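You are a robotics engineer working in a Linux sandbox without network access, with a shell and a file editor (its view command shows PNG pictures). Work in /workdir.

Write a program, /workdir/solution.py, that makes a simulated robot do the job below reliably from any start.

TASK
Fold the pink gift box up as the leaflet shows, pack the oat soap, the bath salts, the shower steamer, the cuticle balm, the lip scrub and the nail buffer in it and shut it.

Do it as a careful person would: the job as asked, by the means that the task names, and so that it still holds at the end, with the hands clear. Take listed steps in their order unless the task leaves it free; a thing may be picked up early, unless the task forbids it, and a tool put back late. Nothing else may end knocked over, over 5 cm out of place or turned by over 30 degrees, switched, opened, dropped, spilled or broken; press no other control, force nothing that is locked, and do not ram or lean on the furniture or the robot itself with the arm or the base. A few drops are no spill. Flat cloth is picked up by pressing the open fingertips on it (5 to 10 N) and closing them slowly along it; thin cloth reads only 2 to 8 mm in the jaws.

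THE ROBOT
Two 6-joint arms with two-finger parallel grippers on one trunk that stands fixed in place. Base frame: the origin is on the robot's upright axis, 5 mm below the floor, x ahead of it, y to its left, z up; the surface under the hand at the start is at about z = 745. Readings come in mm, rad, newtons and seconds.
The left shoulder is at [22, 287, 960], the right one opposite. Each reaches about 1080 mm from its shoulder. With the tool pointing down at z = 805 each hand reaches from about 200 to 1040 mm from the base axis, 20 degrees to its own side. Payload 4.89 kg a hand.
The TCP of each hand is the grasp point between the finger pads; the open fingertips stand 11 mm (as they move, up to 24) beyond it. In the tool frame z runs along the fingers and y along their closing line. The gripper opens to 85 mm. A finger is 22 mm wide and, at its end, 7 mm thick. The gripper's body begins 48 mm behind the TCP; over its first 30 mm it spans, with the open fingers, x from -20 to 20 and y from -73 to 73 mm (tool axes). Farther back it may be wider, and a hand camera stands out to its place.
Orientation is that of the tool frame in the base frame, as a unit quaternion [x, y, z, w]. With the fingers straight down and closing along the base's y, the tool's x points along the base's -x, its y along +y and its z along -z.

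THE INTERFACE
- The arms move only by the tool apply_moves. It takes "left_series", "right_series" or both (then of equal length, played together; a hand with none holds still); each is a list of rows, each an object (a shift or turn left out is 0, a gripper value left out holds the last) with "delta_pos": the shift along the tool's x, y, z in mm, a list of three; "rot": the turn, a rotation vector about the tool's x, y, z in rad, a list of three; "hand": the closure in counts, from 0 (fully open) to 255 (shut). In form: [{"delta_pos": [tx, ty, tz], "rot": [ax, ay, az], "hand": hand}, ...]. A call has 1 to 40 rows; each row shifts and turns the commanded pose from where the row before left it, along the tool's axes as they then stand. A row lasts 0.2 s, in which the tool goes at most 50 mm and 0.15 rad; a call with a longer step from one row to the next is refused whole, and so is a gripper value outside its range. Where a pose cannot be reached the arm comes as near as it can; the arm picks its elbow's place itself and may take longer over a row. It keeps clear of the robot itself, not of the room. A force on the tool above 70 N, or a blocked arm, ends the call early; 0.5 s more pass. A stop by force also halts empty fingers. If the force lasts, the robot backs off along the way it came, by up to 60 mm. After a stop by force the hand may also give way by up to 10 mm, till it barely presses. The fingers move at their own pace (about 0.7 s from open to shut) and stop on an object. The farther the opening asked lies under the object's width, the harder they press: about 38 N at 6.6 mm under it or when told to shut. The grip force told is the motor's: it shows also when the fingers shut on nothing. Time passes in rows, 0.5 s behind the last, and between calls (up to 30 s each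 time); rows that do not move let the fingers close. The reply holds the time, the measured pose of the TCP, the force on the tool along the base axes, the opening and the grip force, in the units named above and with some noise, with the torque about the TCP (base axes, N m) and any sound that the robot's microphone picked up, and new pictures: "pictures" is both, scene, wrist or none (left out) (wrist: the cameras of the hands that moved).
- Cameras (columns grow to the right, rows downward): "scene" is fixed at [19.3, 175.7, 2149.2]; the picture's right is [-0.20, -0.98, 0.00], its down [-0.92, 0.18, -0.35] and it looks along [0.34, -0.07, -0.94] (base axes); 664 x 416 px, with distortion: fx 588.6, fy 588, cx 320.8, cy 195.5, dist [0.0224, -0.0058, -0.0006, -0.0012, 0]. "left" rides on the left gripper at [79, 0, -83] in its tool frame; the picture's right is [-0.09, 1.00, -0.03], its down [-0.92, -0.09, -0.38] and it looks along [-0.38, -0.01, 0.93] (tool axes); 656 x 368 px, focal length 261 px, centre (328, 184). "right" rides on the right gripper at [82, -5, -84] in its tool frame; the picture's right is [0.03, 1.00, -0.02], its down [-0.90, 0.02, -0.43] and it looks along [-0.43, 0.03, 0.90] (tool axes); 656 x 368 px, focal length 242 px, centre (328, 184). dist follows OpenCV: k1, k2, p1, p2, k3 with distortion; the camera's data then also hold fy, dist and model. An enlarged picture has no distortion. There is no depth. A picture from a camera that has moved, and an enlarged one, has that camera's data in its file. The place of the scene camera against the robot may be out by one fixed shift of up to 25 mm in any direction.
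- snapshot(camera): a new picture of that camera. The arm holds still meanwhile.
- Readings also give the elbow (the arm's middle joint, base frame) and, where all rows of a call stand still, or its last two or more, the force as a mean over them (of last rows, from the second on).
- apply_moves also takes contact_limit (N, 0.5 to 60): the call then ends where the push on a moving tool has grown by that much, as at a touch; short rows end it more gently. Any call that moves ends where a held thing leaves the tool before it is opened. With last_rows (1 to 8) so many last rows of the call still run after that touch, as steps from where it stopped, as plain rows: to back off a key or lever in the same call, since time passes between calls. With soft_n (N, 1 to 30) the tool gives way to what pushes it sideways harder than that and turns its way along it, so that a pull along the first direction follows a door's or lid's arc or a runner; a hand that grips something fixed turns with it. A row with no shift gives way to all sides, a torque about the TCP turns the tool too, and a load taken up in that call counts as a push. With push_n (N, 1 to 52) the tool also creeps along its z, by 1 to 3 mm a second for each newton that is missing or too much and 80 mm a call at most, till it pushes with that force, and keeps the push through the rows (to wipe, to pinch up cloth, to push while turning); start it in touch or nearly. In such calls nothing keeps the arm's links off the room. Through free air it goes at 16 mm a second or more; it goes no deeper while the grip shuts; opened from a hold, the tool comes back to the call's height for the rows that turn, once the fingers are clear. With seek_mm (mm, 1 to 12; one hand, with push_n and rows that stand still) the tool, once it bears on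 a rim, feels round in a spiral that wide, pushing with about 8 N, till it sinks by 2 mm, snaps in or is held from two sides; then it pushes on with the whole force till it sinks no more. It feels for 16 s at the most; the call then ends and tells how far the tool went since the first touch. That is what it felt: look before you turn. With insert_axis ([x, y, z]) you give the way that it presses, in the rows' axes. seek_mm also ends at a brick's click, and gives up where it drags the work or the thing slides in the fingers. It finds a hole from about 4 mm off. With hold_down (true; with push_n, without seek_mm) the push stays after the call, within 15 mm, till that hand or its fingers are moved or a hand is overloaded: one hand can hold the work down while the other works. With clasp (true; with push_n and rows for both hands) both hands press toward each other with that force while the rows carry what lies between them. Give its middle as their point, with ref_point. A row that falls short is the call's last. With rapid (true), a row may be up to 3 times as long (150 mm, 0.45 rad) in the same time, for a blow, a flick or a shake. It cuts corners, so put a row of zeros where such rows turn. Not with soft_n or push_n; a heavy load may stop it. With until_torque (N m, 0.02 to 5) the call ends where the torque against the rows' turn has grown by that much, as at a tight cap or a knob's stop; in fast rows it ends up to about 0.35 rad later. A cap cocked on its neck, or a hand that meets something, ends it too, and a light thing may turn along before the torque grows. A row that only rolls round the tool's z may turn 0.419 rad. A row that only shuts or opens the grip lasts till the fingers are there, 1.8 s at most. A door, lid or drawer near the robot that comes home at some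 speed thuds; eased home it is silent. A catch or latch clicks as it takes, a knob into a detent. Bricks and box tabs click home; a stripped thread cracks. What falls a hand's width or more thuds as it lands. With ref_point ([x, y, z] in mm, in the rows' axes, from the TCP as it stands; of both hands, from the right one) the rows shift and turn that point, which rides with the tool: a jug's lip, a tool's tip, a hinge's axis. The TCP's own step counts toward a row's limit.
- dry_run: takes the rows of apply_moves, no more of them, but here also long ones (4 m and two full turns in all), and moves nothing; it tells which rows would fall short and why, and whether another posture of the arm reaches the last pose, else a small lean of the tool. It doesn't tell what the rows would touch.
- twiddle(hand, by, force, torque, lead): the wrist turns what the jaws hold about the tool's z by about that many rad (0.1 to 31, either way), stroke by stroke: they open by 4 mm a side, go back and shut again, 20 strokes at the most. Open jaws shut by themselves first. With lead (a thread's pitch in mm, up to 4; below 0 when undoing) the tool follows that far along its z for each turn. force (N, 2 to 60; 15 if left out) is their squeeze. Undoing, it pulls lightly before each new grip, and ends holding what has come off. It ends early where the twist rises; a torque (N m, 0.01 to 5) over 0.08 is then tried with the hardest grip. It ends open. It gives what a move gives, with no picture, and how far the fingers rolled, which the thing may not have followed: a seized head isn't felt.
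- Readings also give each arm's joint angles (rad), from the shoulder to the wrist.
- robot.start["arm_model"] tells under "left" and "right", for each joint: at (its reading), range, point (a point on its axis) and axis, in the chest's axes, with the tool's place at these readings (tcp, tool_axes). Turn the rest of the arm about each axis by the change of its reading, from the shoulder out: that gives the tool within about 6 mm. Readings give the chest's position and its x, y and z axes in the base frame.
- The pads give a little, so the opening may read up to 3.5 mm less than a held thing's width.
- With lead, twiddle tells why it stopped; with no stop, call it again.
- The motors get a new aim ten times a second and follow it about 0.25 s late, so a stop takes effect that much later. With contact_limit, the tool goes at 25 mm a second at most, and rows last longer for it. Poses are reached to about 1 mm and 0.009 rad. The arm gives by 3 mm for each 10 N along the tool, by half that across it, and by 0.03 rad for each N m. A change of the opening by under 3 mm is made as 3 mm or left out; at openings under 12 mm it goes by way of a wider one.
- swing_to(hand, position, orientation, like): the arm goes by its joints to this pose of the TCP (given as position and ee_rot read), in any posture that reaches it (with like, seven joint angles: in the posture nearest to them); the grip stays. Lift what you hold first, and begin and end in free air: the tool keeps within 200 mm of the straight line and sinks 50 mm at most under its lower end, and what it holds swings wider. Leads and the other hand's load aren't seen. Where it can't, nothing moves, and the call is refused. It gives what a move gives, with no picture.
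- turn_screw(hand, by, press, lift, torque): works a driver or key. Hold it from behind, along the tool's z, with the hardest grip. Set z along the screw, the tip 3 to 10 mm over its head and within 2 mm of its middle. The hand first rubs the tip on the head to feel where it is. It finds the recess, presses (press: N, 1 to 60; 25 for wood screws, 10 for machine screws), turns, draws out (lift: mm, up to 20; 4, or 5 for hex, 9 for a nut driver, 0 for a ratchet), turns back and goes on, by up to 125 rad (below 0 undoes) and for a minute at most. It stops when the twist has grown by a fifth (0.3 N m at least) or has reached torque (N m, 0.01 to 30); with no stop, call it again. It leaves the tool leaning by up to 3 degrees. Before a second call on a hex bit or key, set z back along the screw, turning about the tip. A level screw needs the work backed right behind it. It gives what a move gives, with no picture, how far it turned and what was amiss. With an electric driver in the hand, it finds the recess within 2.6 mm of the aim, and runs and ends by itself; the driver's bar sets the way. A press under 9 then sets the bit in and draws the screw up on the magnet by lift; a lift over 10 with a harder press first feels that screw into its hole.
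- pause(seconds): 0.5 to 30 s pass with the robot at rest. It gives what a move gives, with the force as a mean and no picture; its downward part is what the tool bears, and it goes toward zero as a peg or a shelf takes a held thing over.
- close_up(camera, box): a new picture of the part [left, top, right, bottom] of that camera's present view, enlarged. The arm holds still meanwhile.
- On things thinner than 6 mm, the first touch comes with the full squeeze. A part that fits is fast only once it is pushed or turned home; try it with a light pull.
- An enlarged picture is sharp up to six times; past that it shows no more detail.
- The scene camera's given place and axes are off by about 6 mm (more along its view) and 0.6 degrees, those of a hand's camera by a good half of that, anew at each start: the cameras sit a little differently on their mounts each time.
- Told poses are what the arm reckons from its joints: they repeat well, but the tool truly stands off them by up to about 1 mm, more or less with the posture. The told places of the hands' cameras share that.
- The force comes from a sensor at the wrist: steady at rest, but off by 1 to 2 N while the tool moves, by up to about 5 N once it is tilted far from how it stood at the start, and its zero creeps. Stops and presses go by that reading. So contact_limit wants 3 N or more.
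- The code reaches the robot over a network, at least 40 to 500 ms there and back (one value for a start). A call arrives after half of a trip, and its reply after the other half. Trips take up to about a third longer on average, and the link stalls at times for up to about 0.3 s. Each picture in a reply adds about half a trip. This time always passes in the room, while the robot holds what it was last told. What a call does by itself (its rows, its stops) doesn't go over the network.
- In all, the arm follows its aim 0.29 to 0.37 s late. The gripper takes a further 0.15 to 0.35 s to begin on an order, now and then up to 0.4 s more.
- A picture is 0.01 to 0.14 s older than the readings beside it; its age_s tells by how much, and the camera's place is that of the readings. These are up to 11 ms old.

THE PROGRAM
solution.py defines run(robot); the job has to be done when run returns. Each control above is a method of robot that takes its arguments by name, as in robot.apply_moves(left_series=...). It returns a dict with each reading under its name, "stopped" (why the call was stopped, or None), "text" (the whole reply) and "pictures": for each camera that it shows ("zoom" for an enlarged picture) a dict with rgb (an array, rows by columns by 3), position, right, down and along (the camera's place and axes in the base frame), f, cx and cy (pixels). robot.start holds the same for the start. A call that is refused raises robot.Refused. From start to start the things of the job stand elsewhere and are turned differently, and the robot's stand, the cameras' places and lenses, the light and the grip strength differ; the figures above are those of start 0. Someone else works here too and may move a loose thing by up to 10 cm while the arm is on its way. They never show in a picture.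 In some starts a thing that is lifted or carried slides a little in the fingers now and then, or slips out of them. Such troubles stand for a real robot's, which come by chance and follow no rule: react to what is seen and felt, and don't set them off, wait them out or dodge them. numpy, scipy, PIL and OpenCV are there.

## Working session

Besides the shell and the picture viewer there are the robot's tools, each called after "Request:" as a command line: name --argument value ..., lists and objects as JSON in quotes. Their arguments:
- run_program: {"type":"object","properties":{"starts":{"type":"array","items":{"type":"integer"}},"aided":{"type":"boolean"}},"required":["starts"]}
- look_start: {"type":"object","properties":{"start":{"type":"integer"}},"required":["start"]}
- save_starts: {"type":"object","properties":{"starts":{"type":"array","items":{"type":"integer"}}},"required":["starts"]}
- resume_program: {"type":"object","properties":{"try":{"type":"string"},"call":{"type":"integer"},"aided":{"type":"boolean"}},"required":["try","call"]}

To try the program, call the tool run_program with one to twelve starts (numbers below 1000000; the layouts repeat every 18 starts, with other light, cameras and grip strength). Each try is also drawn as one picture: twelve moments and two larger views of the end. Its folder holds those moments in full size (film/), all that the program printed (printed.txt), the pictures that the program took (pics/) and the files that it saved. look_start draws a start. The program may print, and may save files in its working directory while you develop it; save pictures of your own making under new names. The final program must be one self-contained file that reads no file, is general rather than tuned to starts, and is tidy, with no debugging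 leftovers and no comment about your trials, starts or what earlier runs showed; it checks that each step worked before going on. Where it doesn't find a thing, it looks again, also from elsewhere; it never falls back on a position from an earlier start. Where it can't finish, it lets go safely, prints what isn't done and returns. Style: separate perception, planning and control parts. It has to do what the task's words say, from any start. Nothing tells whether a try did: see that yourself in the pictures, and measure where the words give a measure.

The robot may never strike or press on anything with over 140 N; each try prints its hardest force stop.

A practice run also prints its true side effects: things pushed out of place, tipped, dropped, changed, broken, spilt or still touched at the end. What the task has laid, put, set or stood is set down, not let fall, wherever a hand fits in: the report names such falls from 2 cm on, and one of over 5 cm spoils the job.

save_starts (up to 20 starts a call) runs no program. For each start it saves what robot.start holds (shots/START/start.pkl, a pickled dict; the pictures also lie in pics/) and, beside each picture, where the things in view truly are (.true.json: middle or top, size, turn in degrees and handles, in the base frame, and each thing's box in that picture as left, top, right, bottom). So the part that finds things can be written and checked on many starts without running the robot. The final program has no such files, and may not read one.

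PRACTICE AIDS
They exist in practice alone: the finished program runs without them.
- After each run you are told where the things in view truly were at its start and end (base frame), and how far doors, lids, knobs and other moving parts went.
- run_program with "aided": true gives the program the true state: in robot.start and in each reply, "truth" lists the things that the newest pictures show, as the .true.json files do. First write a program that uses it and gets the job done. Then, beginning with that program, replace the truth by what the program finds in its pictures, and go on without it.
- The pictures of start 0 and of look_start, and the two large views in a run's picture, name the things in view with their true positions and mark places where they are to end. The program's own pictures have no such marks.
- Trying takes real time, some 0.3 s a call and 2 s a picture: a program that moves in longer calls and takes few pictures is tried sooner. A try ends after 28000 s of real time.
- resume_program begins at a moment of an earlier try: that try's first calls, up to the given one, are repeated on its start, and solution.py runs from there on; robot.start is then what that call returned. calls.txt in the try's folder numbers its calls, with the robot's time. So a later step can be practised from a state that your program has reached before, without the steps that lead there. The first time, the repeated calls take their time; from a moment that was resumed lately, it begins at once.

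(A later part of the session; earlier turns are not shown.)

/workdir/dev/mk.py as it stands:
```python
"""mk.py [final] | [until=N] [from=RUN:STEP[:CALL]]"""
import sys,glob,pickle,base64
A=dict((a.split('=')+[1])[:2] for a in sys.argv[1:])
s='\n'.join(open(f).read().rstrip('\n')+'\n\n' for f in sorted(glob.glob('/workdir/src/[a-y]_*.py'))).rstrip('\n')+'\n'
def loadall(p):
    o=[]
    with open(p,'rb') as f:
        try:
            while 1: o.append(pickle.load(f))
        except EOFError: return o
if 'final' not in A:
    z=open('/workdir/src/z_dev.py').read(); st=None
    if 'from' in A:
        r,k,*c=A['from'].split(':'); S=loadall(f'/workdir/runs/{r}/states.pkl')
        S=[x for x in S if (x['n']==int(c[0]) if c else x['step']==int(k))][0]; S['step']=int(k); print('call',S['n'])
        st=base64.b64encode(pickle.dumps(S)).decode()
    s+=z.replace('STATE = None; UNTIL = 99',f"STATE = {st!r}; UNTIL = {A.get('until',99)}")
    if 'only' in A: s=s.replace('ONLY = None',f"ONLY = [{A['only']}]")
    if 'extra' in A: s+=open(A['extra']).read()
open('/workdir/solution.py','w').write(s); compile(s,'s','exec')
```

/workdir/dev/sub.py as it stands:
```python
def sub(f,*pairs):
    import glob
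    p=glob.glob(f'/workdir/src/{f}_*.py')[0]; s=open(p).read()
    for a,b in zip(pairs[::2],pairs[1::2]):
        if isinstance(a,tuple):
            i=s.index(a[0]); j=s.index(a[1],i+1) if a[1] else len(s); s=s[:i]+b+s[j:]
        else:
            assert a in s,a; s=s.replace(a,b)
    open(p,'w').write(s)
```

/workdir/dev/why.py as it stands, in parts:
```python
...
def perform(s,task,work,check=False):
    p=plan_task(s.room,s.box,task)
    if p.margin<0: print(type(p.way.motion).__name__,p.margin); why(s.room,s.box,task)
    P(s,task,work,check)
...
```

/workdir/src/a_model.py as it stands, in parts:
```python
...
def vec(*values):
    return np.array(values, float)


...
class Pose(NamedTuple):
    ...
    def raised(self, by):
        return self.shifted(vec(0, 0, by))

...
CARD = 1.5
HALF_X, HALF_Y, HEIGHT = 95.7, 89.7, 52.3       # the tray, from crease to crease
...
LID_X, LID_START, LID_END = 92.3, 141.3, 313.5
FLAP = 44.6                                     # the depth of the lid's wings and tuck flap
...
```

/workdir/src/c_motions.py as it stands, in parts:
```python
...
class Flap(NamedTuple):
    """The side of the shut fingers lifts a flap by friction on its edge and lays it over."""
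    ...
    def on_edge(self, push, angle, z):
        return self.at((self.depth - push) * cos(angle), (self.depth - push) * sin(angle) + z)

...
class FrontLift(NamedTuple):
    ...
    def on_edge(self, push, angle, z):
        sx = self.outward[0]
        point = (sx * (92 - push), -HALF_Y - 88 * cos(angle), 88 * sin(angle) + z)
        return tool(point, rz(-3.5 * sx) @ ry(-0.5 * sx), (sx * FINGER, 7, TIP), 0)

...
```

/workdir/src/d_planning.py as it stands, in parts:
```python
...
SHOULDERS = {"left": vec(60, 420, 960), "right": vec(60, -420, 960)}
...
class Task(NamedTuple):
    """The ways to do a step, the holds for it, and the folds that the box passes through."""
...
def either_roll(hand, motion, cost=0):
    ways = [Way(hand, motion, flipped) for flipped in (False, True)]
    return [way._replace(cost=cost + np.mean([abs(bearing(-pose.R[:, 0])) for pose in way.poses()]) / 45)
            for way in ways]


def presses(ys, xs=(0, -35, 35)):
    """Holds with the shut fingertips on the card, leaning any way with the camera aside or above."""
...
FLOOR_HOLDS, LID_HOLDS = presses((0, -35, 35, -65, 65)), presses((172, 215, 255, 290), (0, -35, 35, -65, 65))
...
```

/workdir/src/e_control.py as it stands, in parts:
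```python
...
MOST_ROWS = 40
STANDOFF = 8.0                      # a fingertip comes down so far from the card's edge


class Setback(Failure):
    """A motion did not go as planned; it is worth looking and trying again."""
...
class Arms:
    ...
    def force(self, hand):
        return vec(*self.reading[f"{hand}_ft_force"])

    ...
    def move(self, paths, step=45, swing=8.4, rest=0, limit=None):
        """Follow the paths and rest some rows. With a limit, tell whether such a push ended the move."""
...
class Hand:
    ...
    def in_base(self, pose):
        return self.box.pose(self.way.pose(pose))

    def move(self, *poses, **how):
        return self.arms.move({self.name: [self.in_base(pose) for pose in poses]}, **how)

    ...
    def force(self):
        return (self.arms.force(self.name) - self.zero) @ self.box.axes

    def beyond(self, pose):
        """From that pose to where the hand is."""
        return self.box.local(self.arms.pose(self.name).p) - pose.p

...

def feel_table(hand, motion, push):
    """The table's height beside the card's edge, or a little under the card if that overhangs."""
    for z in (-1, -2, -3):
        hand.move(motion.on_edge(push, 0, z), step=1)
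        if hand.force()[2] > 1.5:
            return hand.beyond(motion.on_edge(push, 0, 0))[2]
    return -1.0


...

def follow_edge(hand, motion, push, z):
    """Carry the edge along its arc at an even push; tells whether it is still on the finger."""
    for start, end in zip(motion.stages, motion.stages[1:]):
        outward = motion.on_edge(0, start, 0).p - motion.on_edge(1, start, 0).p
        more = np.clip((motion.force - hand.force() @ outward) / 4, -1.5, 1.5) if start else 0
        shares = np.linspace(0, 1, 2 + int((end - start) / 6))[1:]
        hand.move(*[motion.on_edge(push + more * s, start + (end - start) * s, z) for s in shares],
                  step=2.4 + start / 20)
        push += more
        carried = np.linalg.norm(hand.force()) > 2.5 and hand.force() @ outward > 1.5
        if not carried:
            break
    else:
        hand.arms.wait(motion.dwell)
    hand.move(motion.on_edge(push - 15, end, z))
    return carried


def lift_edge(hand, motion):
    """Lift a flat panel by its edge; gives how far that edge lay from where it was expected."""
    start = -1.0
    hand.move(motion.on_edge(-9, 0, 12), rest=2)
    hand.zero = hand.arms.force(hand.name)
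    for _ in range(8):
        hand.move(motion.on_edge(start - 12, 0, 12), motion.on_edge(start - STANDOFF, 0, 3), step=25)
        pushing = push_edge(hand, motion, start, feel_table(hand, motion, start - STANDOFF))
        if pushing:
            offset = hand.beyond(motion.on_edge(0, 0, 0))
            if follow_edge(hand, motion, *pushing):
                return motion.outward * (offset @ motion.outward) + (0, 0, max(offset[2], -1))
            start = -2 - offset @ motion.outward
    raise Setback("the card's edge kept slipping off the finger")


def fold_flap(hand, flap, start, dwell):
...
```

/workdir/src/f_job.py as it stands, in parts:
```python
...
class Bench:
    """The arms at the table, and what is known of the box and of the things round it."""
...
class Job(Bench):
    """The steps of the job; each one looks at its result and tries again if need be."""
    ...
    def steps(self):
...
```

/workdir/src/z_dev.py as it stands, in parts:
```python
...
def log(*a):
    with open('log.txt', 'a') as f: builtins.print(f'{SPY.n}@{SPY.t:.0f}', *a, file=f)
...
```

Request:
run_program --starts '[108,104,31]' --aided true

```text
start 108: the program ran to its end; ended at 1347 s after 611 calls; force stops 0; side effects: none; picture: runs/068_start108/film.png
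truly, at the start (base frame, mm): pink gift box middle [510.0, 239.0, 746.0], turned -16.0 degrees; oat soap middle [367.0, -134.0, 761.0], turned 87.0 degrees; pink gift box inside top [511.0, 240.0, 747.0], turned -16.0 degrees; bath salts middle [354.0, -210.0, 763.0], turned 35.0 degrees; shower steamer middle [461.0, -164.0, 763.0], turned 127.0 degrees; cuticle balm middle [434.0, -243.0, 759.0], turned 178.0 degrees; lip scrub middle [558.0, -169.0, 762.0], turned -105.0 degrees; nail buffer middle [518.0, -228.0, 762.0], turned 142.0 degrees; coral towel middle [668.0, -413.0, 766.0], its own corners [[636.0, -297.0, 751.0], [589.0, -402.0, 751.0], [561.0, -520.0, 752.0], [666.0, -319.0, 787.0]], 29% lying open; pink gift box right side middle [628.0, 206.0, 746.0], turned to 0.0 degrees (shut 90.0, open 0.0); pink gift box right front ear middle [596.0, 94.0, 746.0], turned to -0.0 degrees (shut 90.0, open 0.0); pink gift box right back ear middle [659.0, 316.0, 746.0], turned to 0.0 degrees (shut 90.0, open 0.0); pink gift box front wall middle [479.0, 127.0, 746.0], turned to -0.0 degrees (shut 90.0, open 0.0); gift box leaflet middle [853.0, 51.0, 877.0], turned -107.0 degrees; pink gift box back wall middle [542.0, 350.0, 746.0], turned to -0.0 degrees (shut 90.0, open 0.0); pink gift box wall top middle [471.0, 100.0, 746.0], turned to -0.0 degrees (shut 90.0, open 0.0)
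truly, at the end (base frame, mm): pink gift box inside top [509.0, 243.0, 747.0], turned -8.0 degrees; gift board middle [451.0, -192.0, 748.0], turned -95.0 degrees; coral towel middle [668.0, -413.0, 766.0], its own corners [[636.0, -297.0, 751.0], [589.0, -402.0, 751.0], [561.0, -520.0, 752.0], [666.0, -319.0, 787.0]], 29% lying open; pink gift box back wall middle [521.0, 331.0, 772.0], turned to 87.8 degrees (shut 90.0, open 0.0); pink gift box lid middle [510.0, 247.0, 797.0], turned to 92.9 degrees (shut 90.0, open 0.0)
truly, parts that move: pink gift box right side turns from 90 (shut) to 0 (open) degrees: 0 at the start, 0 to 155.6 on the way, 91.4 at the end; pink gift box right front ear turns from 90 (shut) to 0 (open) degrees: -0 at the start, -52.9 to 153.6 on the way, 89.6 at the end; pink gift box right back ear turns from 90 (shut) to 0 (open) degrees: 0 at the start, -52.8 to 156.6 on the way, 91.5 at the end; pink gift box front wall turns from 90 (shut) to 0 (open) degrees: -0 at the start, -0.2 to 90.5 on the way, 89.5 at the end; pink gift box back wall turns from 90 (shut) to 0 (open) degrees: -0 at the start, -0 to 87.8 on the way, 87.8 at the end; pink gift box wall top turns from 90 (shut) to 0 (open) degrees: -0 at the start, -0.3 to 101.2 on the way, 88.6 at the end; pink gift box left lid wing turns from 90 (shut) to 0 (open) degrees: 0 at the start, 0 to 158.8 on the way, 94.9 at the end; pink gift box lid turns from 90 (shut) to 0 (open) degrees: 0 at the start, -2.2 to 92.9 on the way, 92.9 at the end
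[]

start 104: the program ran to its end; ended at 1451 s after 642 calls; force stops 1, the hardest at 139 N; side effects: none; picture: runs/068_start104/film.png
truly, at the start (base frame, mm): pink gift box middle [383.0, 185.0, 742.0], turned -12.0 degrees; oat soap middle [314.0, -64.0, 758.0], turned 99.0 degrees; pink gift box inside top [383.0, 186.0, 743.0], turned -12.0 degrees; bath salts middle [296.0, -124.0, 759.0], turned -55.0 degrees; shower steamer middle [500.0, -114.0, 758.0], turned -29.0 degrees; cuticle balm middle [377.0, -142.0, 756.0], turned -129.0 degrees; lip scrub middle [394.0, -73.0, 757.0], turned 99.0 degrees; nail buffer middle [461.0, -168.0, 758.0], turned -67.0 degrees; gift box leaflet middle [721.0, 200.0, 874.0], turned -82.0 degrees; coral towel middle [621.0, -360.0, 763.0], its own corners [[579.0, -247.0, 747.0], [542.0, -356.0, 747.0], [523.0, -475.0, 748.0], [611.0, -266.0, 784.0]], 29% lying open; pink gift box right back ear middle [526.0, 271.0, 742.0], turned to 0.0 degrees (shut 90.0, open 0.0); pink gift box right lid wing middle [543.0, 387.0, 742.0], turned to 0.0 degrees (shut 90.0, open 0.0); pink gift box right side middle [502.0, 159.0, 742.0], turned to 0.0 degrees (shut 90.0, open 0.0); pink gift box back wall middle [408.0, 298.0, 742.0], turned to -0.0 degrees (shut 90.0, open 0.0); pink gift box lid middle [432.0, 407.0, 742.0], turned to 0.0 degrees (shut 90.0, open 0.0); pink gift box right front ear middle [477.0, 45.0, 742.0], turned to -0.0 degrees (shut 90.0, open 0.0)
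truly, at the end (base frame, mm): pink gift box middle [388.0, 184.0, 742.0], turned -18.0 degrees; coral towel middle [621.0, -360.0, 763.0], its own corners [[579.0, -247.0, 747.0], [542.0, -356.0, 747.0], [523.0, -475.0, 748.0], [611.0, -266.0, 784.0]], 29% lying open; gift board middle [394.0, -122.0, 744.0], turned -103.0 degrees
truly, parts that move: pink gift box right back ear turns from 90 (shut) to 0 (open) degrees: 0 at the start, -45.5 to 156.4 on the way, 91.1 at the end; pink gift box right lid wing turns from 90 (shut) to 0 (open) degrees: 0 at the start, 0 to 156.6 on the way, 93.5 at the end; pink gift box right side turns from 90 (shut) to 0 (open) degrees: 0 at the start, 0 to 153.8 on the way, 90.1 at the end; pink gift box back wall turns from 90 (shut) to 0 (open) degrees: -0 at the start, -0.1 to 87.8 on the way, 87.8 at the end; pink gift box lid turns from 90 (shut) to 0 (open) degrees: 0 at the start, -2.4 to 91.9 on the way, 91.9 at the end; pink gift box right front ear turns from 90 (shut) to 0 (open) degrees: -0 at the start, -45.6 to 153.4 on the way, 89.6 at the end; pink gift box lid flap turns from 90 (shut) to 0 (open) degrees: 0 at the start, 0 to 134.6 on the way, 87.9 at the end; pink gift box front wall turns from 90 (shut) to 0 (open) degrees: -0 at the start, -0 to 90.5 on the way, 89.5 at the end
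['409@965 setback: stopped in row 2 (left hand): the force on the tool passed its limit at 1', '590@1326 setback with the oat soap: the grip was amiss\n']

start 31: the program ran to its end; ended at 836 s after 368 calls; force stops 0; side effects: none; picture: runs/068_start31/film.png
truly, at the start (base frame, mm): pink gift box middle [840.0, 261.0, 736.0], turned -8.0 degrees; oat soap middle [685.0, -210.0, 753.0], turned -6.0 degrees; pink gift box inside top [840.0, 262.0, 737.0], turned -8.0 degrees; bath salts middle [753.0, -259.0, 755.0], turned -80.0 degrees; shower steamer middle [689.0, -130.0, 754.0], turned -96.0 degrees; cuticle balm middle [772.0, -166.0, 750.0], turned 171.0 degrees; lip scrub middle [693.0, -55.0, 752.0], turned -108.0 degrees; nail buffer middle [777.0, -89.0, 752.0], turned -129.0 degrees; pink gift box left side middle [719.0, 279.0, 736.0], turned to 0.0 degrees (shut 90.0, open 0.0); pink gift box left front ear middle [702.0, 164.0, 736.0], turned to -0.0 degrees (shut 90.0, open 0.0); pink gift box left back ear middle [736.0, 393.0, 736.0], turned to 0.0 degrees (shut 90.0, open 0.0); gift board middle [731.0, -153.0, 738.0], turned -8.0 degrees; pink gift box front wall middle [823.0, 147.0, 736.0], turned to -0.0 degrees (shut 90.0, open 0.0); pink gift box back wall middle [857.0, 375.0, 736.0], turned to -0.0 degrees (shut 90.0, open 0.0); pink gift box wall top middle [819.0, 118.0, 736.0], turned to -0.0 degrees (shut 90.0, open 0.0); pink gift box inner wall middle [815.0, 91.0, 736.0], turned to -0.0 degrees (shut 90.0, open 0.0)
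truly, at the end (base frame, mm): pink gift box middle [822.0, 144.0, 736.0], turned 9.0 degrees; oat soap middle [685.0, -210.0, 753.0], turned -6.0 degrees; pink gift box inside top [821.0, 145.0, 737.0], turned 9.0 degrees; bath salts middle [753.0, -259.0, 755.0], turned -80.0 degrees; shower steamer middle [689.0, -130.0, 754.0], turned -96.0 degrees; cuticle balm middle [772.0, -166.0, 750.0], turned 171.0 degrees; lip scrub middle [693.0, -55.0, 752.0], turned -108.0 degrees; nail buffer middle [777.0, -89.0, 752.0], turned -129.0 degrees; pink gift box left lid wing middle [675.0, 347.0, 784.0], turned to 0.4 degrees (shut 90.0, open 0.0); pink gift box lid flap middle [772.0, 462.0, 818.0], turned to 0.4 degrees (shut 90.0, open 0.0)
truly, parts that move: pink gift box left side turns from 90 (shut) to 0 (open) degrees: 0 at the start, 0 to 155.8 on the way, 90.3 at the end; pink gift box left front ear turns from 90 (shut) to 0 (open) degrees: -0 at the start, -53.8 to 153.1 on the way, 89.6 at the end; pink gift box left back ear turns from 90 (shut) to 0 (open) degrees: 0 at the start, -53.7 to 155.8 on the way, 91.4 at the end; pink gift box front wall turns from 90 (shut) to 0 (open) degrees: -0 at the start, -0.7 to 90.5 on the way, 89.5 at the end; pink gift box back wall turns from 90 (shut) to 0 (open) degrees: -0 at the start, -0.5 to 87.5 on the way, 20.7 at the end; pink gift box wall top turns from 90 (shut) to 0 (open) degrees: -0 at the start, -0.3 to 99.6 on the way, 89.7 at the end; pink gift box inner wall turns from 90 (shut) to 0 (open) degrees: -0 at the start, -0.7 to 106.2 on the way, 89.5 at the end; pink gift box right side turns from 90 (shut) to 0 (open) degrees: 0 at the start, 0 to 153 on the way, 90.2 at the end
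['331@750 setback: an arm fell short of its goal\n', '342@773 setback: an arm fell short of its goal\n', '353@798 setback: an arm fell short of its goal\n', '364@824 setback: an arm fell short of its goal\n']
```

```bash
cd /workdir; awk -F@ '$1>=395 && $1<=435' runs/068_start104/log.txt | cut -c1-170; awk '($1>=402&&$1<=410)' runs/068_start104/trace.txt | sed 's/ g .*//' | tr -s ' '; echo; awk -F@ '$1>=322 && $1<=342' runs/068_start31/log.txt | cut -c1-170; awk '($1>=326&&$1<=332)' runs/068_start31/trace.txt | tr -s ' '; grep -h "lift" runs/068_*/log.txt | awk '{printf "%s", substr($3,1,1)}'
```

```text
396@941   touch right 0.4
399@945   press [ 0. -4. 30.]
401@950   confirm 83 0.98 ['err[0.4,-4.0,1.4]']
405@957   STOP stopped in row 2 (left hand): the force on the tool passed its limit at 139 N (the readings are from after the stop); the commanded pose is now the me
409@965 setback: stopped in row 2 (left hand): the force on the tool passed its limit at 139 N (the readings are from after the stop); the commanded pose is now the measu
412@973 look 230 0.82 at[388,183,-18] err[-0.9,-2.2,0.0] bw=21/22 nbe=88/91 fwg=94/94
412@973 Flap left m-5 hold[-10. 172.] to-0/20 cam180
417@1009   touch right 0.4
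420@1013   press [ 1. -3. 30.]
422@1017   confirm 81 0.99 ['err[-0.1,-4.0,1.2]']
402 l [-156.9 272. 12.1] off [0.2 0.8 0.4] F [-0.1 0.4 -0.6] O [ 1. -3.1 31. ]
403 l [-156.9 272. 3.1] off [-0. -0.2 -0.2] F [0.1 0.6 0.3] O [ 1.1 -3.5 31.5]
404 l [-156.9 272. -0.9] off [0.3 0.4 0.4] F [-0.2 0.9 0.5] O [ 0.9 -3.6 31.7]

324@736 look 212 0.77 at[823,141,9] err[0.8,-2.8,-0.1] bw=19/21 l=0/-2 nbe=84/91 fwg=94/93
324@736 Flap left m-13 hold[-35. 181.] to-90/35 cam90
325@742   TXT right hand out of reach, approached as far as the arm can: row 17 (row 17: joint 3 at its end (1 is at the shoulder); short by 18.0 mm and 0.035 rad)
327@745   TXT right hand out of reach, approached as far as the arm can: row 2 (row 2: joint 3 at its end (1 is at the shoulder); short by 17.0 mm and 0.035 rad)
329@747   TXT right hand out of reach, approached as far as the arm can: row 2 (row 2: joint 3 at its end (1 is at the shoulder); short by 16.0 mm and 0.017 rad)
331@750 setback: an arm fell short of its goal
334@756 look 207 0.78 at[823,141,9] err[0.9,-2.7,-0.1] bw=19/21 l=0/-2 nwg=-2/0 nbe=86/91 fwg=94/93
334@756 Flap left m-13 hold[-35. 181.] to-90/35 cam90
336@766   TXT right hand out of reach, approached as far as the arm can: row 17 (row 17: joint 3 at its end (1 is at the shoulder); short by 19.0 mm and 0.035 rad)
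338@769   TXT right hand out of reach, approached as far as the arm can: row 2 (row 2: joint 3 at its end (1 is at the shoulder); short by 18.0 mm and 0.035 rad)
340@771   TXT right hand out of reach, approached as far as the arm can: row 2 (row 2: joint 3 at its end (1 is at the shoulder); short by 16.0 mm and 0.017 rad)
342@773 setback: an arm fell short of its goal
FTTFTFFFFTTFTFFTFTTFTFFFFTFFFTTTFTT
```

```bash
cd /workdir; tail -28 runs/060_start24/solution.py | cut -c1-190; cut -c1-130 runs/060_start24/log.txt | grep -v STOP | head -24
```

```text
    a.move({h: [a.aim[h].opened(0)] for h in HANDS})
    a.move({'right': [j.room.rest('right')]})
    box = Box.flat(674.0, 410.0, 742.0, -5.0) if far else Box.flat(278.0, 216.0, 742.0, -8.0)     # origin on the table's edge
    if far: box = box.but(zip('xy', box.point((0, 200, 0))))
    h = Hand(a, box, Way('left', None))
    def at(x, z, tilt, y=0): return tool((x, y, z), ry(tilt[0]) @ rx(tilt[1]), (-FINGER, 0, TIP), 0)
    h.move(at(36, 30, (3, 0)), rest=3); h.zero = a.force('left')
    z0 = h.touch(at(36, 0, (3, 0)), 14).p[2] - at(36, 0, (3, 0)).p[2]; box['z'] += z0; log('z', box['z'])
    h.move(at(30, 20, (.5, 0)), at(-14, 20, (.5, 0)), at(-14, -8, (.5, 0))); h.move(at(30, -8, (.5, 0)), step=2.5, limit=4)
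    e = h.beyond(at(0, -8, (.5, 0)))[0]; log('edge', e); h.move(at(e - 10, -8, (.5, 0)), at(e - 10, 20, (.5, 0))); box['x'] += e
    for tilt, xs in (((2.5, 0), (32, 28, 24, 20, 16, 12)), ((0.5, 0), (36, 32, 28, 24)), ((5, 0), (20, 16, 12, 8))):
        o = []
        for x in xs:
            o.append(f'| {x}:')
            for k in range(3):
                ph = 'd'
                try:
                    h.move(at(x, 8, tilt), at(x, 4, tilt), step=25)
                    for z in (-1, -2, -3, -4):
                        h.move(at(x, z, tilt), step=2.5)
                        if h.force()[2] > 2.5: break
                    ph = 's'
                    h.move(at(x + 5, z, tilt), step=2); o.append(f'{h.force()[2]:.0f}')
                except Setback as e: o.append(ph + re.search(r'\d+ N|$', str(e))[0])
                for _ in range(3):
                    try: a.move({'left': [a.aim['left'].raised(8)]}); break
                    except Setback: o.append('up')
        log(tilt, *o)
5@10   touch left -5.0
5@10 z 736.9571956472179
7@14 edge -0.620956200368818
83@106 (2.5, 0) | 32: s70 N s102 N s76 N | 28: s70 N s75 N 7 | 24: 7 9 s70 N | 20: s70 N s125 N d97 N | 16: s168 N s102 N up s70 N
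135@171 (0.5, 0) | 36: 23 1 s71 N | 32: s70 N s79 N s114 N | 28: s83 N s196 N up s166 N | 24: s70 N s70 N s70 N
188@237 (5, 0) | 20: s70 N d70 N s70 N | 16: s99 N s92 N s94 N | 12: s78 N 25 s77 N | 8: s94 N up s70 N 7
```

```bash
cd /workdir && for r in 061 062 063; do n=$(grep -n "^def run" runs/${r}_start24/solution.py | tail -1 | cut -d: -f1); awk -v n=$n 'NR>n' runs/${r}_start24/solution.py | grep -E "for .* in \(|box = " | head -5 | cut -c1-220; cut -c1-160 runs/${r}_start24/log.txt | grep -v -E "STOP|TXT|touch" | head -9; done
```

```text
    box = Box.flat(0.0, 0.0, 742.0, 0.0)
                for z in (-1, -2, -3, -4):
    for d in ((-1, 0), (0, 1), (0, -1)): trial(308, 216, d, False, 3)
    for y in (140, 60, -40, -140): trial(305, y, (1, 0), False, 3)
    for x in (400, 460, 520, 600, 700): trial(x, 520, (1, 0), False, 3)
5@10 z 736.9049219559778
47@62 308 216 r321 (1, 0) True [0.0 0.9] [0.0 0.3] [0.0 1.1] [0.0 1.0] [0.0 0.9] [0.1 0.2] [0.1 0.4] [0.1 -0.1]
61@80 308 216 r321 (-1, 0) False 6 5 5
75@98 308 216 r321 (0, 1) False 6 6 6
89@118 308 216 r321 (0, -1) False s95 N 2 7
103@137 305 140 r372 (1, 0) False 6 4 3
117@155 305 60 r435 (1, 0) False 5 4 4
131@173 305 -40 r521 (1, 0) False 4 5 4
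145@192 305 -140 r611 (1, 0) False 3 3 2
    box = Box.flat(0.0, 0.0, 742.0, 0.0)
                for z in (-1, -2, -3, -4):
5@10 z 736.9049219559778
71@91 305 280 r282 {'step': 2} 0.7 [5.1 4.9] [6.5 6.5] [8.2 7.9] [9.5 9.4] [10.9 11.1] [12.1 11.8] [13.5 13.4] [14.7 14.8]
121@152 305 280 r282 {'step': 2} 0.2 [14.8 14.6] [15.8 15.8] [17.1 17.0] [18.4 18.4] [19.5 19.7] [20.9 20.8]
171@221 305 280 r282 {'step': 0.6} 0.2 [22.2 22.3] [22.0 22.6] [21.8 22.1] [22.0 22.2] [21.8 22.1] [22.5 22.1]
215@287 305 280 r282 {'step': 0.4} 0 0 -0 0 0 0 0
252@336 305 280 r282 {'step': 1} 0 0 0 -0 -0 0
289@385 305 280 r282 {'step': 1, 'limit': 4} 0 0 0 0 0 -0
    box = Box.flat(0.0, 0.0, 742.0, 0.0)
                for z in (-1, -2, -3, -4):
5@10 z 736.9049219559778
48@65 308 235 r309 {'step': 2} 0.7 [1.0 -0.1] [0.6 0.6] [0.6 0.7] [1.0 0.6] [0.7 -0.1] [0.8 0.7] [0.7 0.7] [0.9 0.3]
80@106 308 235 r309 {'step': 2} 0.2 [0.0 0.2] [0.0 0.1] [0.0 -0.1] [0.0 0.2] [0.0 0.1] [0.0 0.0]
112@153 308 235 r309 {'step': 0.6} 0.2 [0.1 0.0] [0.0 0.1] [0.1 0.2] [0.0 -0.1] [0.2 0.4] [0.1 0.0]
139@197 308 235 r309 {'step': 0.4} 0 s70 N s94 N up s110 N s70 N s70 N s70 N
161@226 308 235 r309 {'step': 1} 0 s70 N s70 N s70 N s70 N s85 N
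184@255 308 235 r309 {'step': 1, 'limit': 4} 0 2 -0 9 s70 N 0 up
```

```bash
cd /workdir && cat > /tmp/e.py <<'E'
exec(open('dev/sub.py').read())
sub('e',('def feel_table','def follow_edge'),'''def feel_card(hand, motion):
    """The table's height, felt through the card: close to the shoulder the arm judders on the bare table."""
    flat = motion.on_edge(36, 0, CARD)
    hand.move(flat.raised(12), flat.raised(3), step=25)
    for depth in range(1, 5):
        hand.move(flat.raised(-depth), step=1)
        if hand.force()[2] > 3.5:
            height = hand.beyond(flat)[2]
            hand.move(flat.raised(12))
            return height
    raise Setback("the card does not lie on the table")


def push_edge(hand, motion, push, hover):
    """Bring the fingertip, hovering at that height, against the card's edge till it pushes hard enough to lift it."""
    z, touches = hover + 0.3, 0
    hand.move(motion.on_edge(push - STANDOFF, 0, z + 1.5), motion.on_edge(push - 3, 0, z + 1.2), step=3)
    while push < 8 and touches < 6:
        hand.move(motion.on_edge(push, 0, z), step=2)
        ahead, down = hand.force() @ motion.outward, hand.force()[2]
        if ahead > motion.force - 1.2:
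            return push, z
        touches += ahead > 4
        excess = hand.beyond(motion.on_edge(push, 0, hover))[2]
        z += 0.35 * (down - 0.5) if down > 1.5 else -max(0, excess)
        push += np.clip((motion.force - ahead) / 3, 0.7, 2)
    return (push, z) if touches == 6 else None


''',
('    start = -1.0\n','        if pushing:'),'''    hand.move(motion.on_edge(-9, 0, 14), rest=2)
    hand.zero = hand.arms.force(hand.name)
    start, hover = -1.0, feel_card(hand, motion) + HOVER
    for _ in range(8):
        hand.move(motion.on_edge(start - 12, 0, 12), motion.on_edge(start - STANDOFF, 0, hover + 3), step=25)
        pushing = push_edge(hand, motion, start, hover)
''',
'''            start = -2 - offset @ motion.outward
''','''            start = -2 - offset @ motion.outward
        else:
            hover -= 0.25
''',
"from the card's edge\n","from the card's edge\nHOVER = 0.6                         # and so far over the table\n")
E
python3 /tmp/e.py; cat > dev/x_card.py <<'E'

def experiment(j):
    def work(hand, m, table=False, n=8):
        hand.move(m.on_edge(-9, 0, 14), rest=2); hand.zero = hand.arms.force(hand.name)
        p = hand.in_base(m.on_edge(-9, 0, 0)).p; o = [f'{hand.name} r{np.linalg.norm((p - SHOULDERS[hand.name])[:2]):.0f}']
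        for k in range(n):
            try:
                c = feel_card(hand, m); o.append(f'c{c:.1f}')
                if table:
                    hand.move(m.on_edge(-13, 0, 12), m.on_edge(-9, 0, 3), step=25)
                    for z in (-1, -2, -3):
                        hand.move(m.on_edge(-9, 0, z), step=1)
                        if hand.force()[2] > 1.5: o.append(f't{hand.beyond(m.on_edge(-9, 0, 0))[2]:.1f}'); break
                hand.move(m.on_edge(-13, 0, 12), m.on_edge(-9, 0, c + 3.6), step=25)
                r = push_edge(hand, m, -1, c + HOVER); o.append(f'p{r[0]:.0f}/{hand.beyond(m.on_edge(0, 0, c))[2]:.1f}' if r else 'miss')
                hand.move(m.on_edge(-9, 0, c + 2), m.on_edge(-9, 0, 14))
            except Setback as e: o.append('!!' + str(e)[:80]); hand.arms.move({hand.name: [hand.arms.aim[hand.name].raised(14)]})
        log('RES', *o)
    def task(hand, x, y, depth):
        out = vec(np.sign(x), 0, 0); return Task(either_roll(hand, Flap(vec(x, y, 0), out, depth, 60)), FLOOR_HOLDS, [{}])
    j.perform(task('right', HALF_X, -45, HEIGHT), partial(work, table=True, n=3))
    j.perform(task('left', LID_X, 272, FLAP), partial(work, table=True, n=3))
    j.perform(task('left', -LID_X, 250, FLAP) if j.box['x'] > 440 else task('left', -HALF_X, -60, HEIGHT)._replace(holds=presses((-120,), (60,))), partial(work, n=12))
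Job.steps = lambda j: steps(j)[:1] + [('x', partial(experiment, j))]
Bench.look_for = lambda j, n: None
E
python3 dev/mk.py extra=dev/x_card.py
```

```text
(no output)
```

Request:
run_program --starts '[8]' --aided true

```text
start 8: the program ran to its end; ended at 410 s after 277 calls; force stops 0; side effects: none; picture: runs/069_start8/film.png
truly, at the start (base frame, mm): pink gift box middle [467.0, 229.0, 738.0], turned -4.0 degrees; oat soap middle [439.0, -43.0, 754.0], turned -131.0 degrees; pink gift box inside top [468.0, 230.0, 739.0], turned -4.0 degrees; bath salts middle [516.0, -63.0, 755.0], turned -105.0 degrees; shower steamer middle [474.0, -147.0, 755.0], turned -10.0 degrees; cuticle balm middle [387.0, -109.0, 753.0], turned -128.0 degrees; lip scrub middle [426.0, -222.0, 754.0], turned -68.0 degrees; nail buffer middle [346.0, -217.0, 755.0], turned -158.0 degrees; pink gift box right side middle [589.0, 220.0, 738.0], turned to 0.0 degrees (shut 90.0, open 0.0); pink gift box right front ear middle [580.0, 104.0, 738.0], turned to -0.0 degrees (shut 90.0, open 0.0); pink gift box front wall middle [459.0, 114.0, 738.0], turned to -0.0 degrees (shut 90.0, open 0.0); coral towel middle [646.0, -333.0, 758.0], its own corners [[616.0, -217.0, 743.0], [568.0, -321.0, 743.0], [538.0, -438.0, 744.0], [646.0, -239.0, 779.0]], 29% lying open; pink gift box wall top middle [456.0, 85.0, 738.0], turned to -0.0 degrees (shut 90.0, open 0.0); pink gift box inner wall middle [454.0, 58.0, 738.0], turned to -0.0 degrees (shut 90.0, open 0.0); gift box leaflet middle [786.0, 237.0, 869.0], turned -102.0 degrees; pink gift box right back ear middle [598.0, 335.0, 738.0], turned to 0.0 degrees (shut 90.0, open 0.0)
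truly, at the end (base frame, mm): pink gift box middle [466.0, 229.0, 738.0], turned -3.0 degrees; oat soap middle [439.0, -43.0, 754.0], turned -131.0 degrees; pink gift box inside top [466.0, 230.0, 739.0], turned -3.0 degrees; bath salts middle [516.0, -63.0, 755.0], turned -105.0 degrees; shower steamer middle [474.0, -147.0, 755.0], turned -10.0 degrees; cuticle balm middle [387.0, -109.0, 753.0], turned -128.0 degrees; lip scrub middle [426.0, -222.0, 754.0], turned -68.0 degrees; nail buffer middle [346.0, -217.0, 755.0], turned -158.0 degrees; gift board middle [423.0, -141.0, 740.0], turned 152.0 degrees; coral towel middle [646.0, -333.0, 758.0], its own corners [[616.0, -217.0, 743.0], [568.0, -321.0, 743.0], [538.0, -438.0, 744.0], [646.0, -239.0, 779.0]], 29% lying open; pink gift box lid middle [479.0, 456.0, 738.0], turned to 0.0 degrees (shut 90.0, open 0.0); pink gift box lid flap middle [486.0, 564.0, 738.0], turned to 0.0 degrees (shut 90.0, open 0.0); pink gift box right lid wing middle [593.0, 453.0, 738.0], turned to 0.1 degrees (shut 90.0, open 0.0); pink gift box left lid wing middle [367.0, 467.0, 738.0], turned to 0.0 degrees (shut 90.0, open 0.0); pink gift box back wall middle [473.0, 344.0, 738.0], turned to -0.0 degrees (shut 90.0, open 0.0)
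truly, parts that move: pink gift box right side turns from 90 (shut) to 0 (open) degrees: 0 at the start, 0 to 1 on the way, 0.2 at the end; pink gift box right front ear turns from 90 (shut) to 0 (open) degrees: -0 at the start, -0 to -0 on the way, -0 at the end; pink gift box front wall turns from 90 (shut) to 0 (open) degrees: -0 at the start, -0 to -0 on the way, 0 at the end; pink gift box wall top turns from 90 (shut) to 0 (open) degrees: -0 at the start, -0 to -0 on the way, -0 at the end; pink gift box inner wall turns from 90 (shut) to 0 (open) degrees: -0 at the start, -0 to -0 on the way, -0 at the end; pink gift box right back ear turns from 90 (shut) to 0 (open) degrees: 0 at the start, 0 to 0 on the way, 0 at the end; pink gift box lid turns from 90 (shut) to 0 (open) degrees: 0 at the start, 0 to 0.1 on the way, 0 at the end; pink gift box lid flap turns from 90 (shut) to 0 (open) degrees: 0 at the start, 0 to 0 on the way, 0 at the end
[]
```

```bash
cd /workdir && grep -E "RES|STOP|TXT|not done|Error" runs/069_start8/log.txt | cut -c1-400
```

```text
1@1   TXT head pan, tilt: [0.106, 1.019]
2@3   TXT head pan, tilt: [0.106, 1.019]
3@6   TXT head pan, tilt: [0.106, 1.019]
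5@10   TXT head pan, tilt: [0.106, 1.019]
6@11   TXT head pan, tilt: [0.106, 1.019]
7@14   TXT head pan, tilt: [0.106, 1.019]
8@16   TXT head pan, tilt: [0.106, 1.019]
9@19   TXT head pan, tilt: [0.106, 1.019]
11@23   TXT head pan, tilt: [0.106, 1.019]
13@27   TXT head pan, tilt: [0.106, 1.019]
15@31   TXT head pan, tilt: [0.106, 1.019]
16@34   TXT head pan, tilt: [0.106, 1.019]
18@38   TXT head pan, tilt: [0.106, 1.019]
20@41   TXT head pan, tilt: [0.106, 1.019]
22@46   TXT head pan, tilt: [0.106, 1.019]
23@49   TXT head pan, tilt: [0.106, 1.019]
24@51   TXT head pan, tilt: [0.106, 1.019]
25@52   TXT head pan, tilt: [0.106, 1.019]
26@54   TXT head pan, tilt: [0.106, 1.019]
27@56   TXT head pan, tilt: [0.106, 1.019]
28@58   TXT head pan, tilt: [0.106, 1.019]
29@59   TXT head pan, tilt: [0.106, 1.019]
30@61   TXT head pan, tilt: [0.106, 1.019]
31@62   TXT head pan, tilt: [0.106, 1.019]
32@64   TXT head pan, tilt: [0.106, 1.019]
33@65   TXT head pan, tilt: [0.106, 1.019]
34@67   TXT head pan, tilt: [0.106, 1.019]
35@68   TXT head pan, tilt: [0.106, 1.019]
36@70   TXT head pan, tilt: [0.106, 1.019]
37@71   TXT head pan, tilt: [0.106, 1.019]
38@72   TXT head pan, tilt: [0.106, 1.019]
39@73   TXT head pan, tilt: [0.106, 1.019]
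40@74   TXT head pan, tilt: [0.106, 1.019]
41@76   TXT head pan, tilt: [0.106, 1.019]
42@78   TXT head pan, tilt: [0.106, 1.019]
43@79   TXT head pan, tilt: [0.106, 1.019]
44@80   TXT head pan, tilt: [0.106, 1.019]
45@81   TXT head pan, tilt: [0.106, 1.019]
46@83   TXT head pan, tilt: [0.106, 1.019]
47@84   TXT head pan, tilt: [0.106, 1.019]
48@86   TXT head pan, tilt: [0.106, 1.019]
49@87   TXT head pan, tilt: [0.106, 1.019]
50@88   TXT head pan, tilt: [0.106, 1.019]
51@90   TXT head pan, tilt: [0.106, 1.019]
52@91   TXT head pan, tilt: [0.106, 1.019]
53@92   TXT head pan, tilt: [0.106, 1.019]
54@93   TXT head pan, tilt: [0.106, 1.019]
55@95   TXT head pan, tilt: [0.106, 1.019]
56@96   TXT head pan, tilt: [0.106, 1.019]
57@98   TXT head pan, tilt: [0.106, 1.019]
58@99   TXT head pan, tilt: [0.106, 1.019]
59@101   TXT head pan, tilt: [0.106, 1.019]
60@102   TXT head pan, tilt: [0.106, 1.019]
61@104   TXT head pan, tilt: [0.106, 1.019]
62@105   TXT head pan, tilt: [0.106, 1.019]
63@106   TXT head pan, tilt: [0.106, 1.019]
64@107   TXT head pan, tilt: [0.106, 1.019]
65@108   TXT head pan, tilt: [0.106, 1.019]
66@109   TXT head pan, tilt: [0.106, 1.019]
67@110   TXT head pan, tilt: [0.106, 1.019]
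67@110 RES right r822 c0.3 t0.0 p3/1.2 c0.4 t-0.1 p4/1.4 c0.4 t0.1 p4/0.9
68@112   TXT head pan, tilt: [0.106, 1.019]
69@114   TXT head pan, tilt: [0.106, 1.019]
70@117   TXT head pan, tilt: [0.106, 1.019]
71@119   TXT head pan, tilt: [0.106, 1.019]
72@123   TXT head pan, tilt: [0.106, 1.019]
73@124   TXT head pan, tilt: [0.106, 1.019]
74@126   TXT head pan, tilt: [0.106, 1.019]
75@127   TXT head pan, tilt: [0.106, 1.019]
76@130   TXT head pan, tilt: [0.106, 1.019]
77@132   TXT head pan, tilt: [0.106, 1.019]
78@133   TXT head pan, tilt: [0.106, 1.019]
79@136   TXT head pan, tilt: [0.106, 1.019]
80@137   TXT head pan, tilt: [0.106, 1.019]
81@139   TXT head pan, tilt: [0.106, 1.019]
82@140   TXT head pan, tilt: [0.106, 1.019]
83@142   TXT head pan, tilt: [0.106, 1.019]
84@143   TXT head pan, tilt: [0.106, 1.019]
85@144   TXT head pan, tilt: [0.106, 1.019]
86@146   TXT head pan, tilt: [0.106, 1.019]
87@147   TXT head pan, tilt: [0.106, 1.019]
88@148   TXT head pan, tilt: [0.106, 1.019]
89@149   TXT head pan, tilt: [0.106, 1.019]
90@150   TXT head pan, tilt: [0.106, 1.019]
91@151   TXT head pan, tilt: [0.106, 1.019]
92@152   TXT head pan, tilt: [0.106, 1.019]
93@154   TXT head pan, tilt: [0.106, 1.019]
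94@155   TXT head pan, tilt: [0.106, 1.019]
95@157   TXT head pan, tilt: [0.106, 1.019]
96@158   TXT head pan, tilt: [0.106, 1.019]
97@159   TXT head pan, tilt: [0.106, 1.019]
98@161   TXT head pan, tilt: [0.106, 1.019]
99@162   TXT head pan, tilt: [0.106, 1.019]
100@164   TXT head pan, tilt: [0.106, 1.019]
101@165   TXT head pan, tilt: [0.106, 1.019]
102@166   TXT head pan, tilt: [0.106, 1.019]
103@167   TXT head pan, tilt: [0.106, 1.019]
104@168   TXT head pan, tilt: [0.106, 1.019]
105@169   TXT head pan, tilt: [0.106, 1.019]
106@170   TXT head pan, tilt: [0.106, 1.019]
107@172   TXT head pan, tilt: [0.106, 1.019]
108@173   TXT head pan, tilt: [0.106, 1.019]
109@175   TXT head pan, tilt: [0.106, 1.019]
110@176   TXT head pan, tilt: [0.106, 1.019]
111@177   TXT head pan, tilt: [0.106, 1.019]
112@178   TXT head pan, tilt: [0.106, 1.019]
113@180   TXT head pan, tilt: [0.106, 1.019]
114@182   TXT head pan, tilt: [0.106, 1.019]
115@183   TXT head pan, tilt: [0.106, 1.019]
116@184   TXT head pan, tilt: [0.106, 1.019]
117@185   TXT head pan, tilt: [0.106, 1.019]
118@186   TXT head pan, tilt: [0.106, 1.019]
119@187   TXT head pan, tilt: [0.106, 1.019]
120@188   TXT head pan, tilt: [0.106, 1.019]
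121@190   TXT head pan, tilt: [0.106, 1.019]
121@190 RES left r588 c-0.4 t-0.7 p7/0.3 c-0.4 t-0.6 miss c-0.4 t-0.5 miss
122@191   TXT head pan, tilt: [0.106, 1.019]
123@193   TXT head pan, tilt: [0.106, 1.019]
124@194   TXT head pan, tilt: [0.106, 1.019]
125@198   TXT head pan, tilt: [0.106, 1.019]
126@199   TXT head pan, tilt: [0.106, 1.019]
127@201   TXT head pan, tilt: [0.106, 1.019]
128@203   TXT head pan, tilt: [0.106, 1.019]
129@206   TXT head pan, tilt: [0.106, 1.019]
130@208   TXT head pan, tilt: [0.106, 1.019]
131@209   TXT head pan, tilt: [0.106, 1.019]
132@212   TXT head pan, tilt: [0.106, 1.019]
133@213   TXT head pan, tilt: [0.106, 1.019]
134@214   TXT head pan, tilt: [0.106, 1.019]
135@216   TXT head pan, tilt: [0.106, 1.019]
136@217   TXT head pan, tilt: [0.106, 1.019]
137@218   TXT head pan, tilt: [0.106, 1.019]
138@220   TXT head pan, tilt: [0.106, 1.019]
139@221   TXT head pan, tilt: [0.106, 1.019]
140@222   TXT head pan, tilt: [0.106, 1.019]
141@224   TXT head pan, tilt: [0.106, 1.019]
142@225   TXT head pan, tilt: [0.106, 1.019]
143@226   TXT head pan, tilt: [0.106, 1.019]
144@228   TXT head pan, tilt: [0.106, 1.019]
145@229   TXT head pan, tilt: [0.106, 1.019]
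146@230   TXT head pan, tilt: [0.106, 1.019]
147@232   TXT head pan, tilt: [0.106, 1.019]
148@233   TXT head pan, tilt: [0.106, 1.019]
149@234   TXT head pan, tilt: [0.106, 1.019]
150@236   TXT head pan, tilt: [0.106, 1.019]
151@237   TXT head pan, tilt: [0.106, 1.019]
152@238   TXT head pan, tilt: [0.106, 1.019]
153@240   TXT head pan, tilt: [0.106, 1.019]
154@241   TXT head pan, tilt: [0.106, 1.019]
155@242   TXT head pan, tilt: [0.106, 1.019]
156@244   TXT head pan, tilt: [0.106, 1.019]
157@245   TXT head pan, tilt: [0.106, 1.019]
158@246   TXT head pan, tilt: [0.106, 1.019]
159@248   TXT head pan, tilt: [0.106, 1.019]
160@249   TXT head pan, tilt: [0.106, 1.019]
161@250   TXT head pan, tilt: [0.106, 1.019]
162@252   TXT head pan, tilt: [0.106, 1.019]
163@253   TXT head pan, tilt: [0.106, 1.019]
164@254   TXT head pan, tilt: [0.106, 1.019]
165@255   TXT head pan, tilt: [0.106, 1.019]
166@257   TXT head pan, tilt: [0.106, 1.019]
167@258   TXT head pan, tilt: [0.106, 1.019]
168@260   TXT head pan, tilt: [0.106, 1.019]
169@261   TXT head pan, tilt: [0.106, 1.019]
170@262   TXT head pan, tilt: [0.106, 1.019]
171@264   TXT head pan, tilt: [0.106, 1.019]
172@265   TXT head pan, tilt: [0.106, 1.019]
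173@266   TXT head pan, tilt: [0.106, 1.019]
174@268   TXT head pan, tilt: [0.106, 1.019]
175@269   TXT head pan, tilt: [0.106, 1.019]
176@270   TXT head pan, tilt: [0.106, 1.019]
177@271   TXT head pan, tilt: [0.106, 1.019]
178@273   TXT head pan, tilt: [0.106, 1.019]
179@274   TXT head pan, tilt: [0.106, 1.019]
180@276   TXT head pan, tilt: [0.106, 1.019]
181@277   TXT head pan, tilt: [0.106, 1.019]
182@278   TXT head pan, tilt: [0.106, 1.019]
183@280   TXT head pan, tilt: [0.106, 1.019]
184@281   TXT head pan, tilt: [0.106, 1.019]
185@282   TXT head pan, tilt: [0.106, 1.019]
186@284   TXT head pan, tilt: [0.106, 1.019]
187@285   TXT head pan, tilt: [0.106, 1.019]
188@286   TXT head pan, tilt: [0.106, 1.019]
189@287   TXT head pan, tilt: [0.106, 1.019]
190@289   TXT head pan, tilt: [0.106, 1.019]
191@290   TXT head pan, tilt: [0.106, 1.019]
192@292   TXT head pan, tilt: [0.106, 1.019]
193@293   TXT head pan, tilt: [0.106, 1.019]
194@294   TXT head pan, tilt: [0.106, 1.019]
195@296   TXT head pan, tilt: [0.106, 1.019]
196@297   TXT head pan, tilt: [0.106, 1.019]
197@298   TXT head pan, tilt: [0.106, 1.019]
198@300   TXT head pan, tilt: [0.106, 1.019]
199@301   TXT head pan, tilt: [0.106, 1.019]
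200@302   TXT head pan, tilt: [0.106, 1.019]
201@303   TXT head pan, tilt: [0.106, 1.019]
202@305   TXT head pan, tilt: [0.106, 1.019]
203@306   TXT head pan, tilt: [0.106, 1.019]
204@308   TXT head pan, tilt: [0.106, 1.019]
205@309   TXT head pan, tilt: [0.106, 1.019]
206@310   TXT head pan, tilt: [0.106, 1.019]
207@312   TXT head pan, tilt: [0.106, 1.019]
208@313   TXT head pan, tilt: [0.106, 1.019]
209@314   TXT head pan, tilt: [0.106, 1.019]
210@316   TXT head pan, tilt: [0.106, 1.019]
211@317   TXT head pan, tilt: [0.106, 1.019]
212@318   TXT head pan, tilt: [0.106, 1.019]
213@319   TXT head pan, tilt: [0.106, 1.019]
214@321   TXT head pan, tilt: [0.106, 1.019]
215@322   TXT head pan, tilt: [0.106, 1.019]
216@324   TXT head pan, tilt: [0.106, 1.019]
217@325   TXT head pan, tilt: [0.106, 1.019]
218@326   TXT head pan, tilt: [0.106, 1.019]
219@328   TXT head pan, tilt: [0.106, 1.019]
220@329   TXT head pan, tilt: [0.106, 1.019]
221@330   TXT head pan, tilt: [0.106, 1.019]
222@332   TXT head pan, tilt: [0.106, 1.019]
223@333   TXT head pan, tilt: [0.106, 1.019]
224@334   TXT head pan, tilt: [0.106, 1.019]
225@335   TXT head pan, tilt: [0.106, 1.019]
226@336   TXT head pan, tilt: [0.106, 1.019]
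227@338   TXT head pan, tilt: [0.106, 1.019]
228@340   TXT head pan, tilt: [0.106, 1.019]
229@341   TXT head pan, tilt: [0.106, 1.019]
230@342   TXT head pan, tilt: [0.106, 1.019]
231@344   TXT head pan, tilt: [0.106, 1.019]
232@345   TXT head pan, tilt: [0.106, 1.019]
233@346   TXT head pan, tilt: [0.106, 1.019]
234@348   TXT head pan, tilt: [0.106, 1.019]
235@349   TXT head pan, tilt: [0.106, 1.019]
236@350   TXT head pan, tilt: [0.106, 1.019]
237@351   TXT head pan, tilt: [0.106, 1.019]
238@353   TXT head pan, tilt: [0.106, 1.019]
239@354   TXT head pan, tilt: [0.106, 1.019]
240@356   TXT head pan, tilt: [0.106, 1.019]
241@357   TXT head pan, tilt: [0.106, 1.019]
242@358   TXT head pan, tilt: [0.106, 1.019]
243@360   TXT head pan, tilt: [0.106, 1.019]
244@361   TXT head pan, tilt: [0.106, 1.019]
245@362   TXT head pan, tilt: [0.106, 1.019]
246@364   TXT head pan, tilt: [0.106, 1.019]
247@365   TXT head pan, tilt: [0.106, 1.019]
248@366   TXT head pan, tilt: [0.106, 1.019]
249@367   TXT head pan, tilt: [0.106, 1.019]
250@369   TXT head pan, tilt: [0.106, 1.019]
251@370   TXT head pan, tilt: [0.106, 1.019]
252@372   TXT head pan, tilt: [0.106, 1.019]
253@373   TXT head pan, tilt: [0.106, 1.019]
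254@374   TXT head pan, tilt: [0.106, 1.019]
255@376   TXT head pan, tilt: [0.106, 1.019]
256@377   TXT head pan, tilt: [0.106, 1.019]
257@378   TXT head pan, tilt: [0.106, 1.019]
258@380   TXT head pan, tilt: [0.106, 1.019]
259@381   TXT head pan, tilt: [0.106, 1.019]
260@382   TXT head pan, tilt: [0.106, 1.019]
261@383   TXT head pan, tilt: [0.106, 1.019]
262@384   TXT head pan, tilt: [0.106, 1.019]
263@386   TXT head pan, tilt: [0.106, 1.019]
264@388   TXT head pan, tilt: [0.106, 1.019]
265@389   TXT head pan, tilt: [0.106, 1.019]
266@390   TXT head pan, tilt: [0.106, 1.019]
267@392   TXT head pan, tilt: [0.106, 1.019]
268@393   TXT head pan, tilt: [0.106, 1.019]
269@394   TXT head pan, tilt: [0.106, 1.019]
270@395   TXT head pan, tilt: [0.106, 1.019]
271@397   TXT head pan, tilt: [0.106, 1.019]
272@398   TXT head pan, tilt: [0.106, 1.019]
273@399   TXT head pan, tilt: [0.106, 1.019]
273@399 RES left r278 c-0.1 miss c-0.1 miss c-0.2 miss c-0.3 miss c-0.3 miss c-0.2 miss c0.0 miss c-0.2 miss c-0.1 miss c-0.3 miss c0.0 miss c-0.2 miss
274@401   TXT head pan, tilt: [0.106, 1.019]
275@402   TXT head pan, tilt: [0.106, 1.019]
276@406   TXT head pan, tilt: [0.106, 1.019]
277@410   TXT head pan, tilt: [0.106, 1.019]
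```

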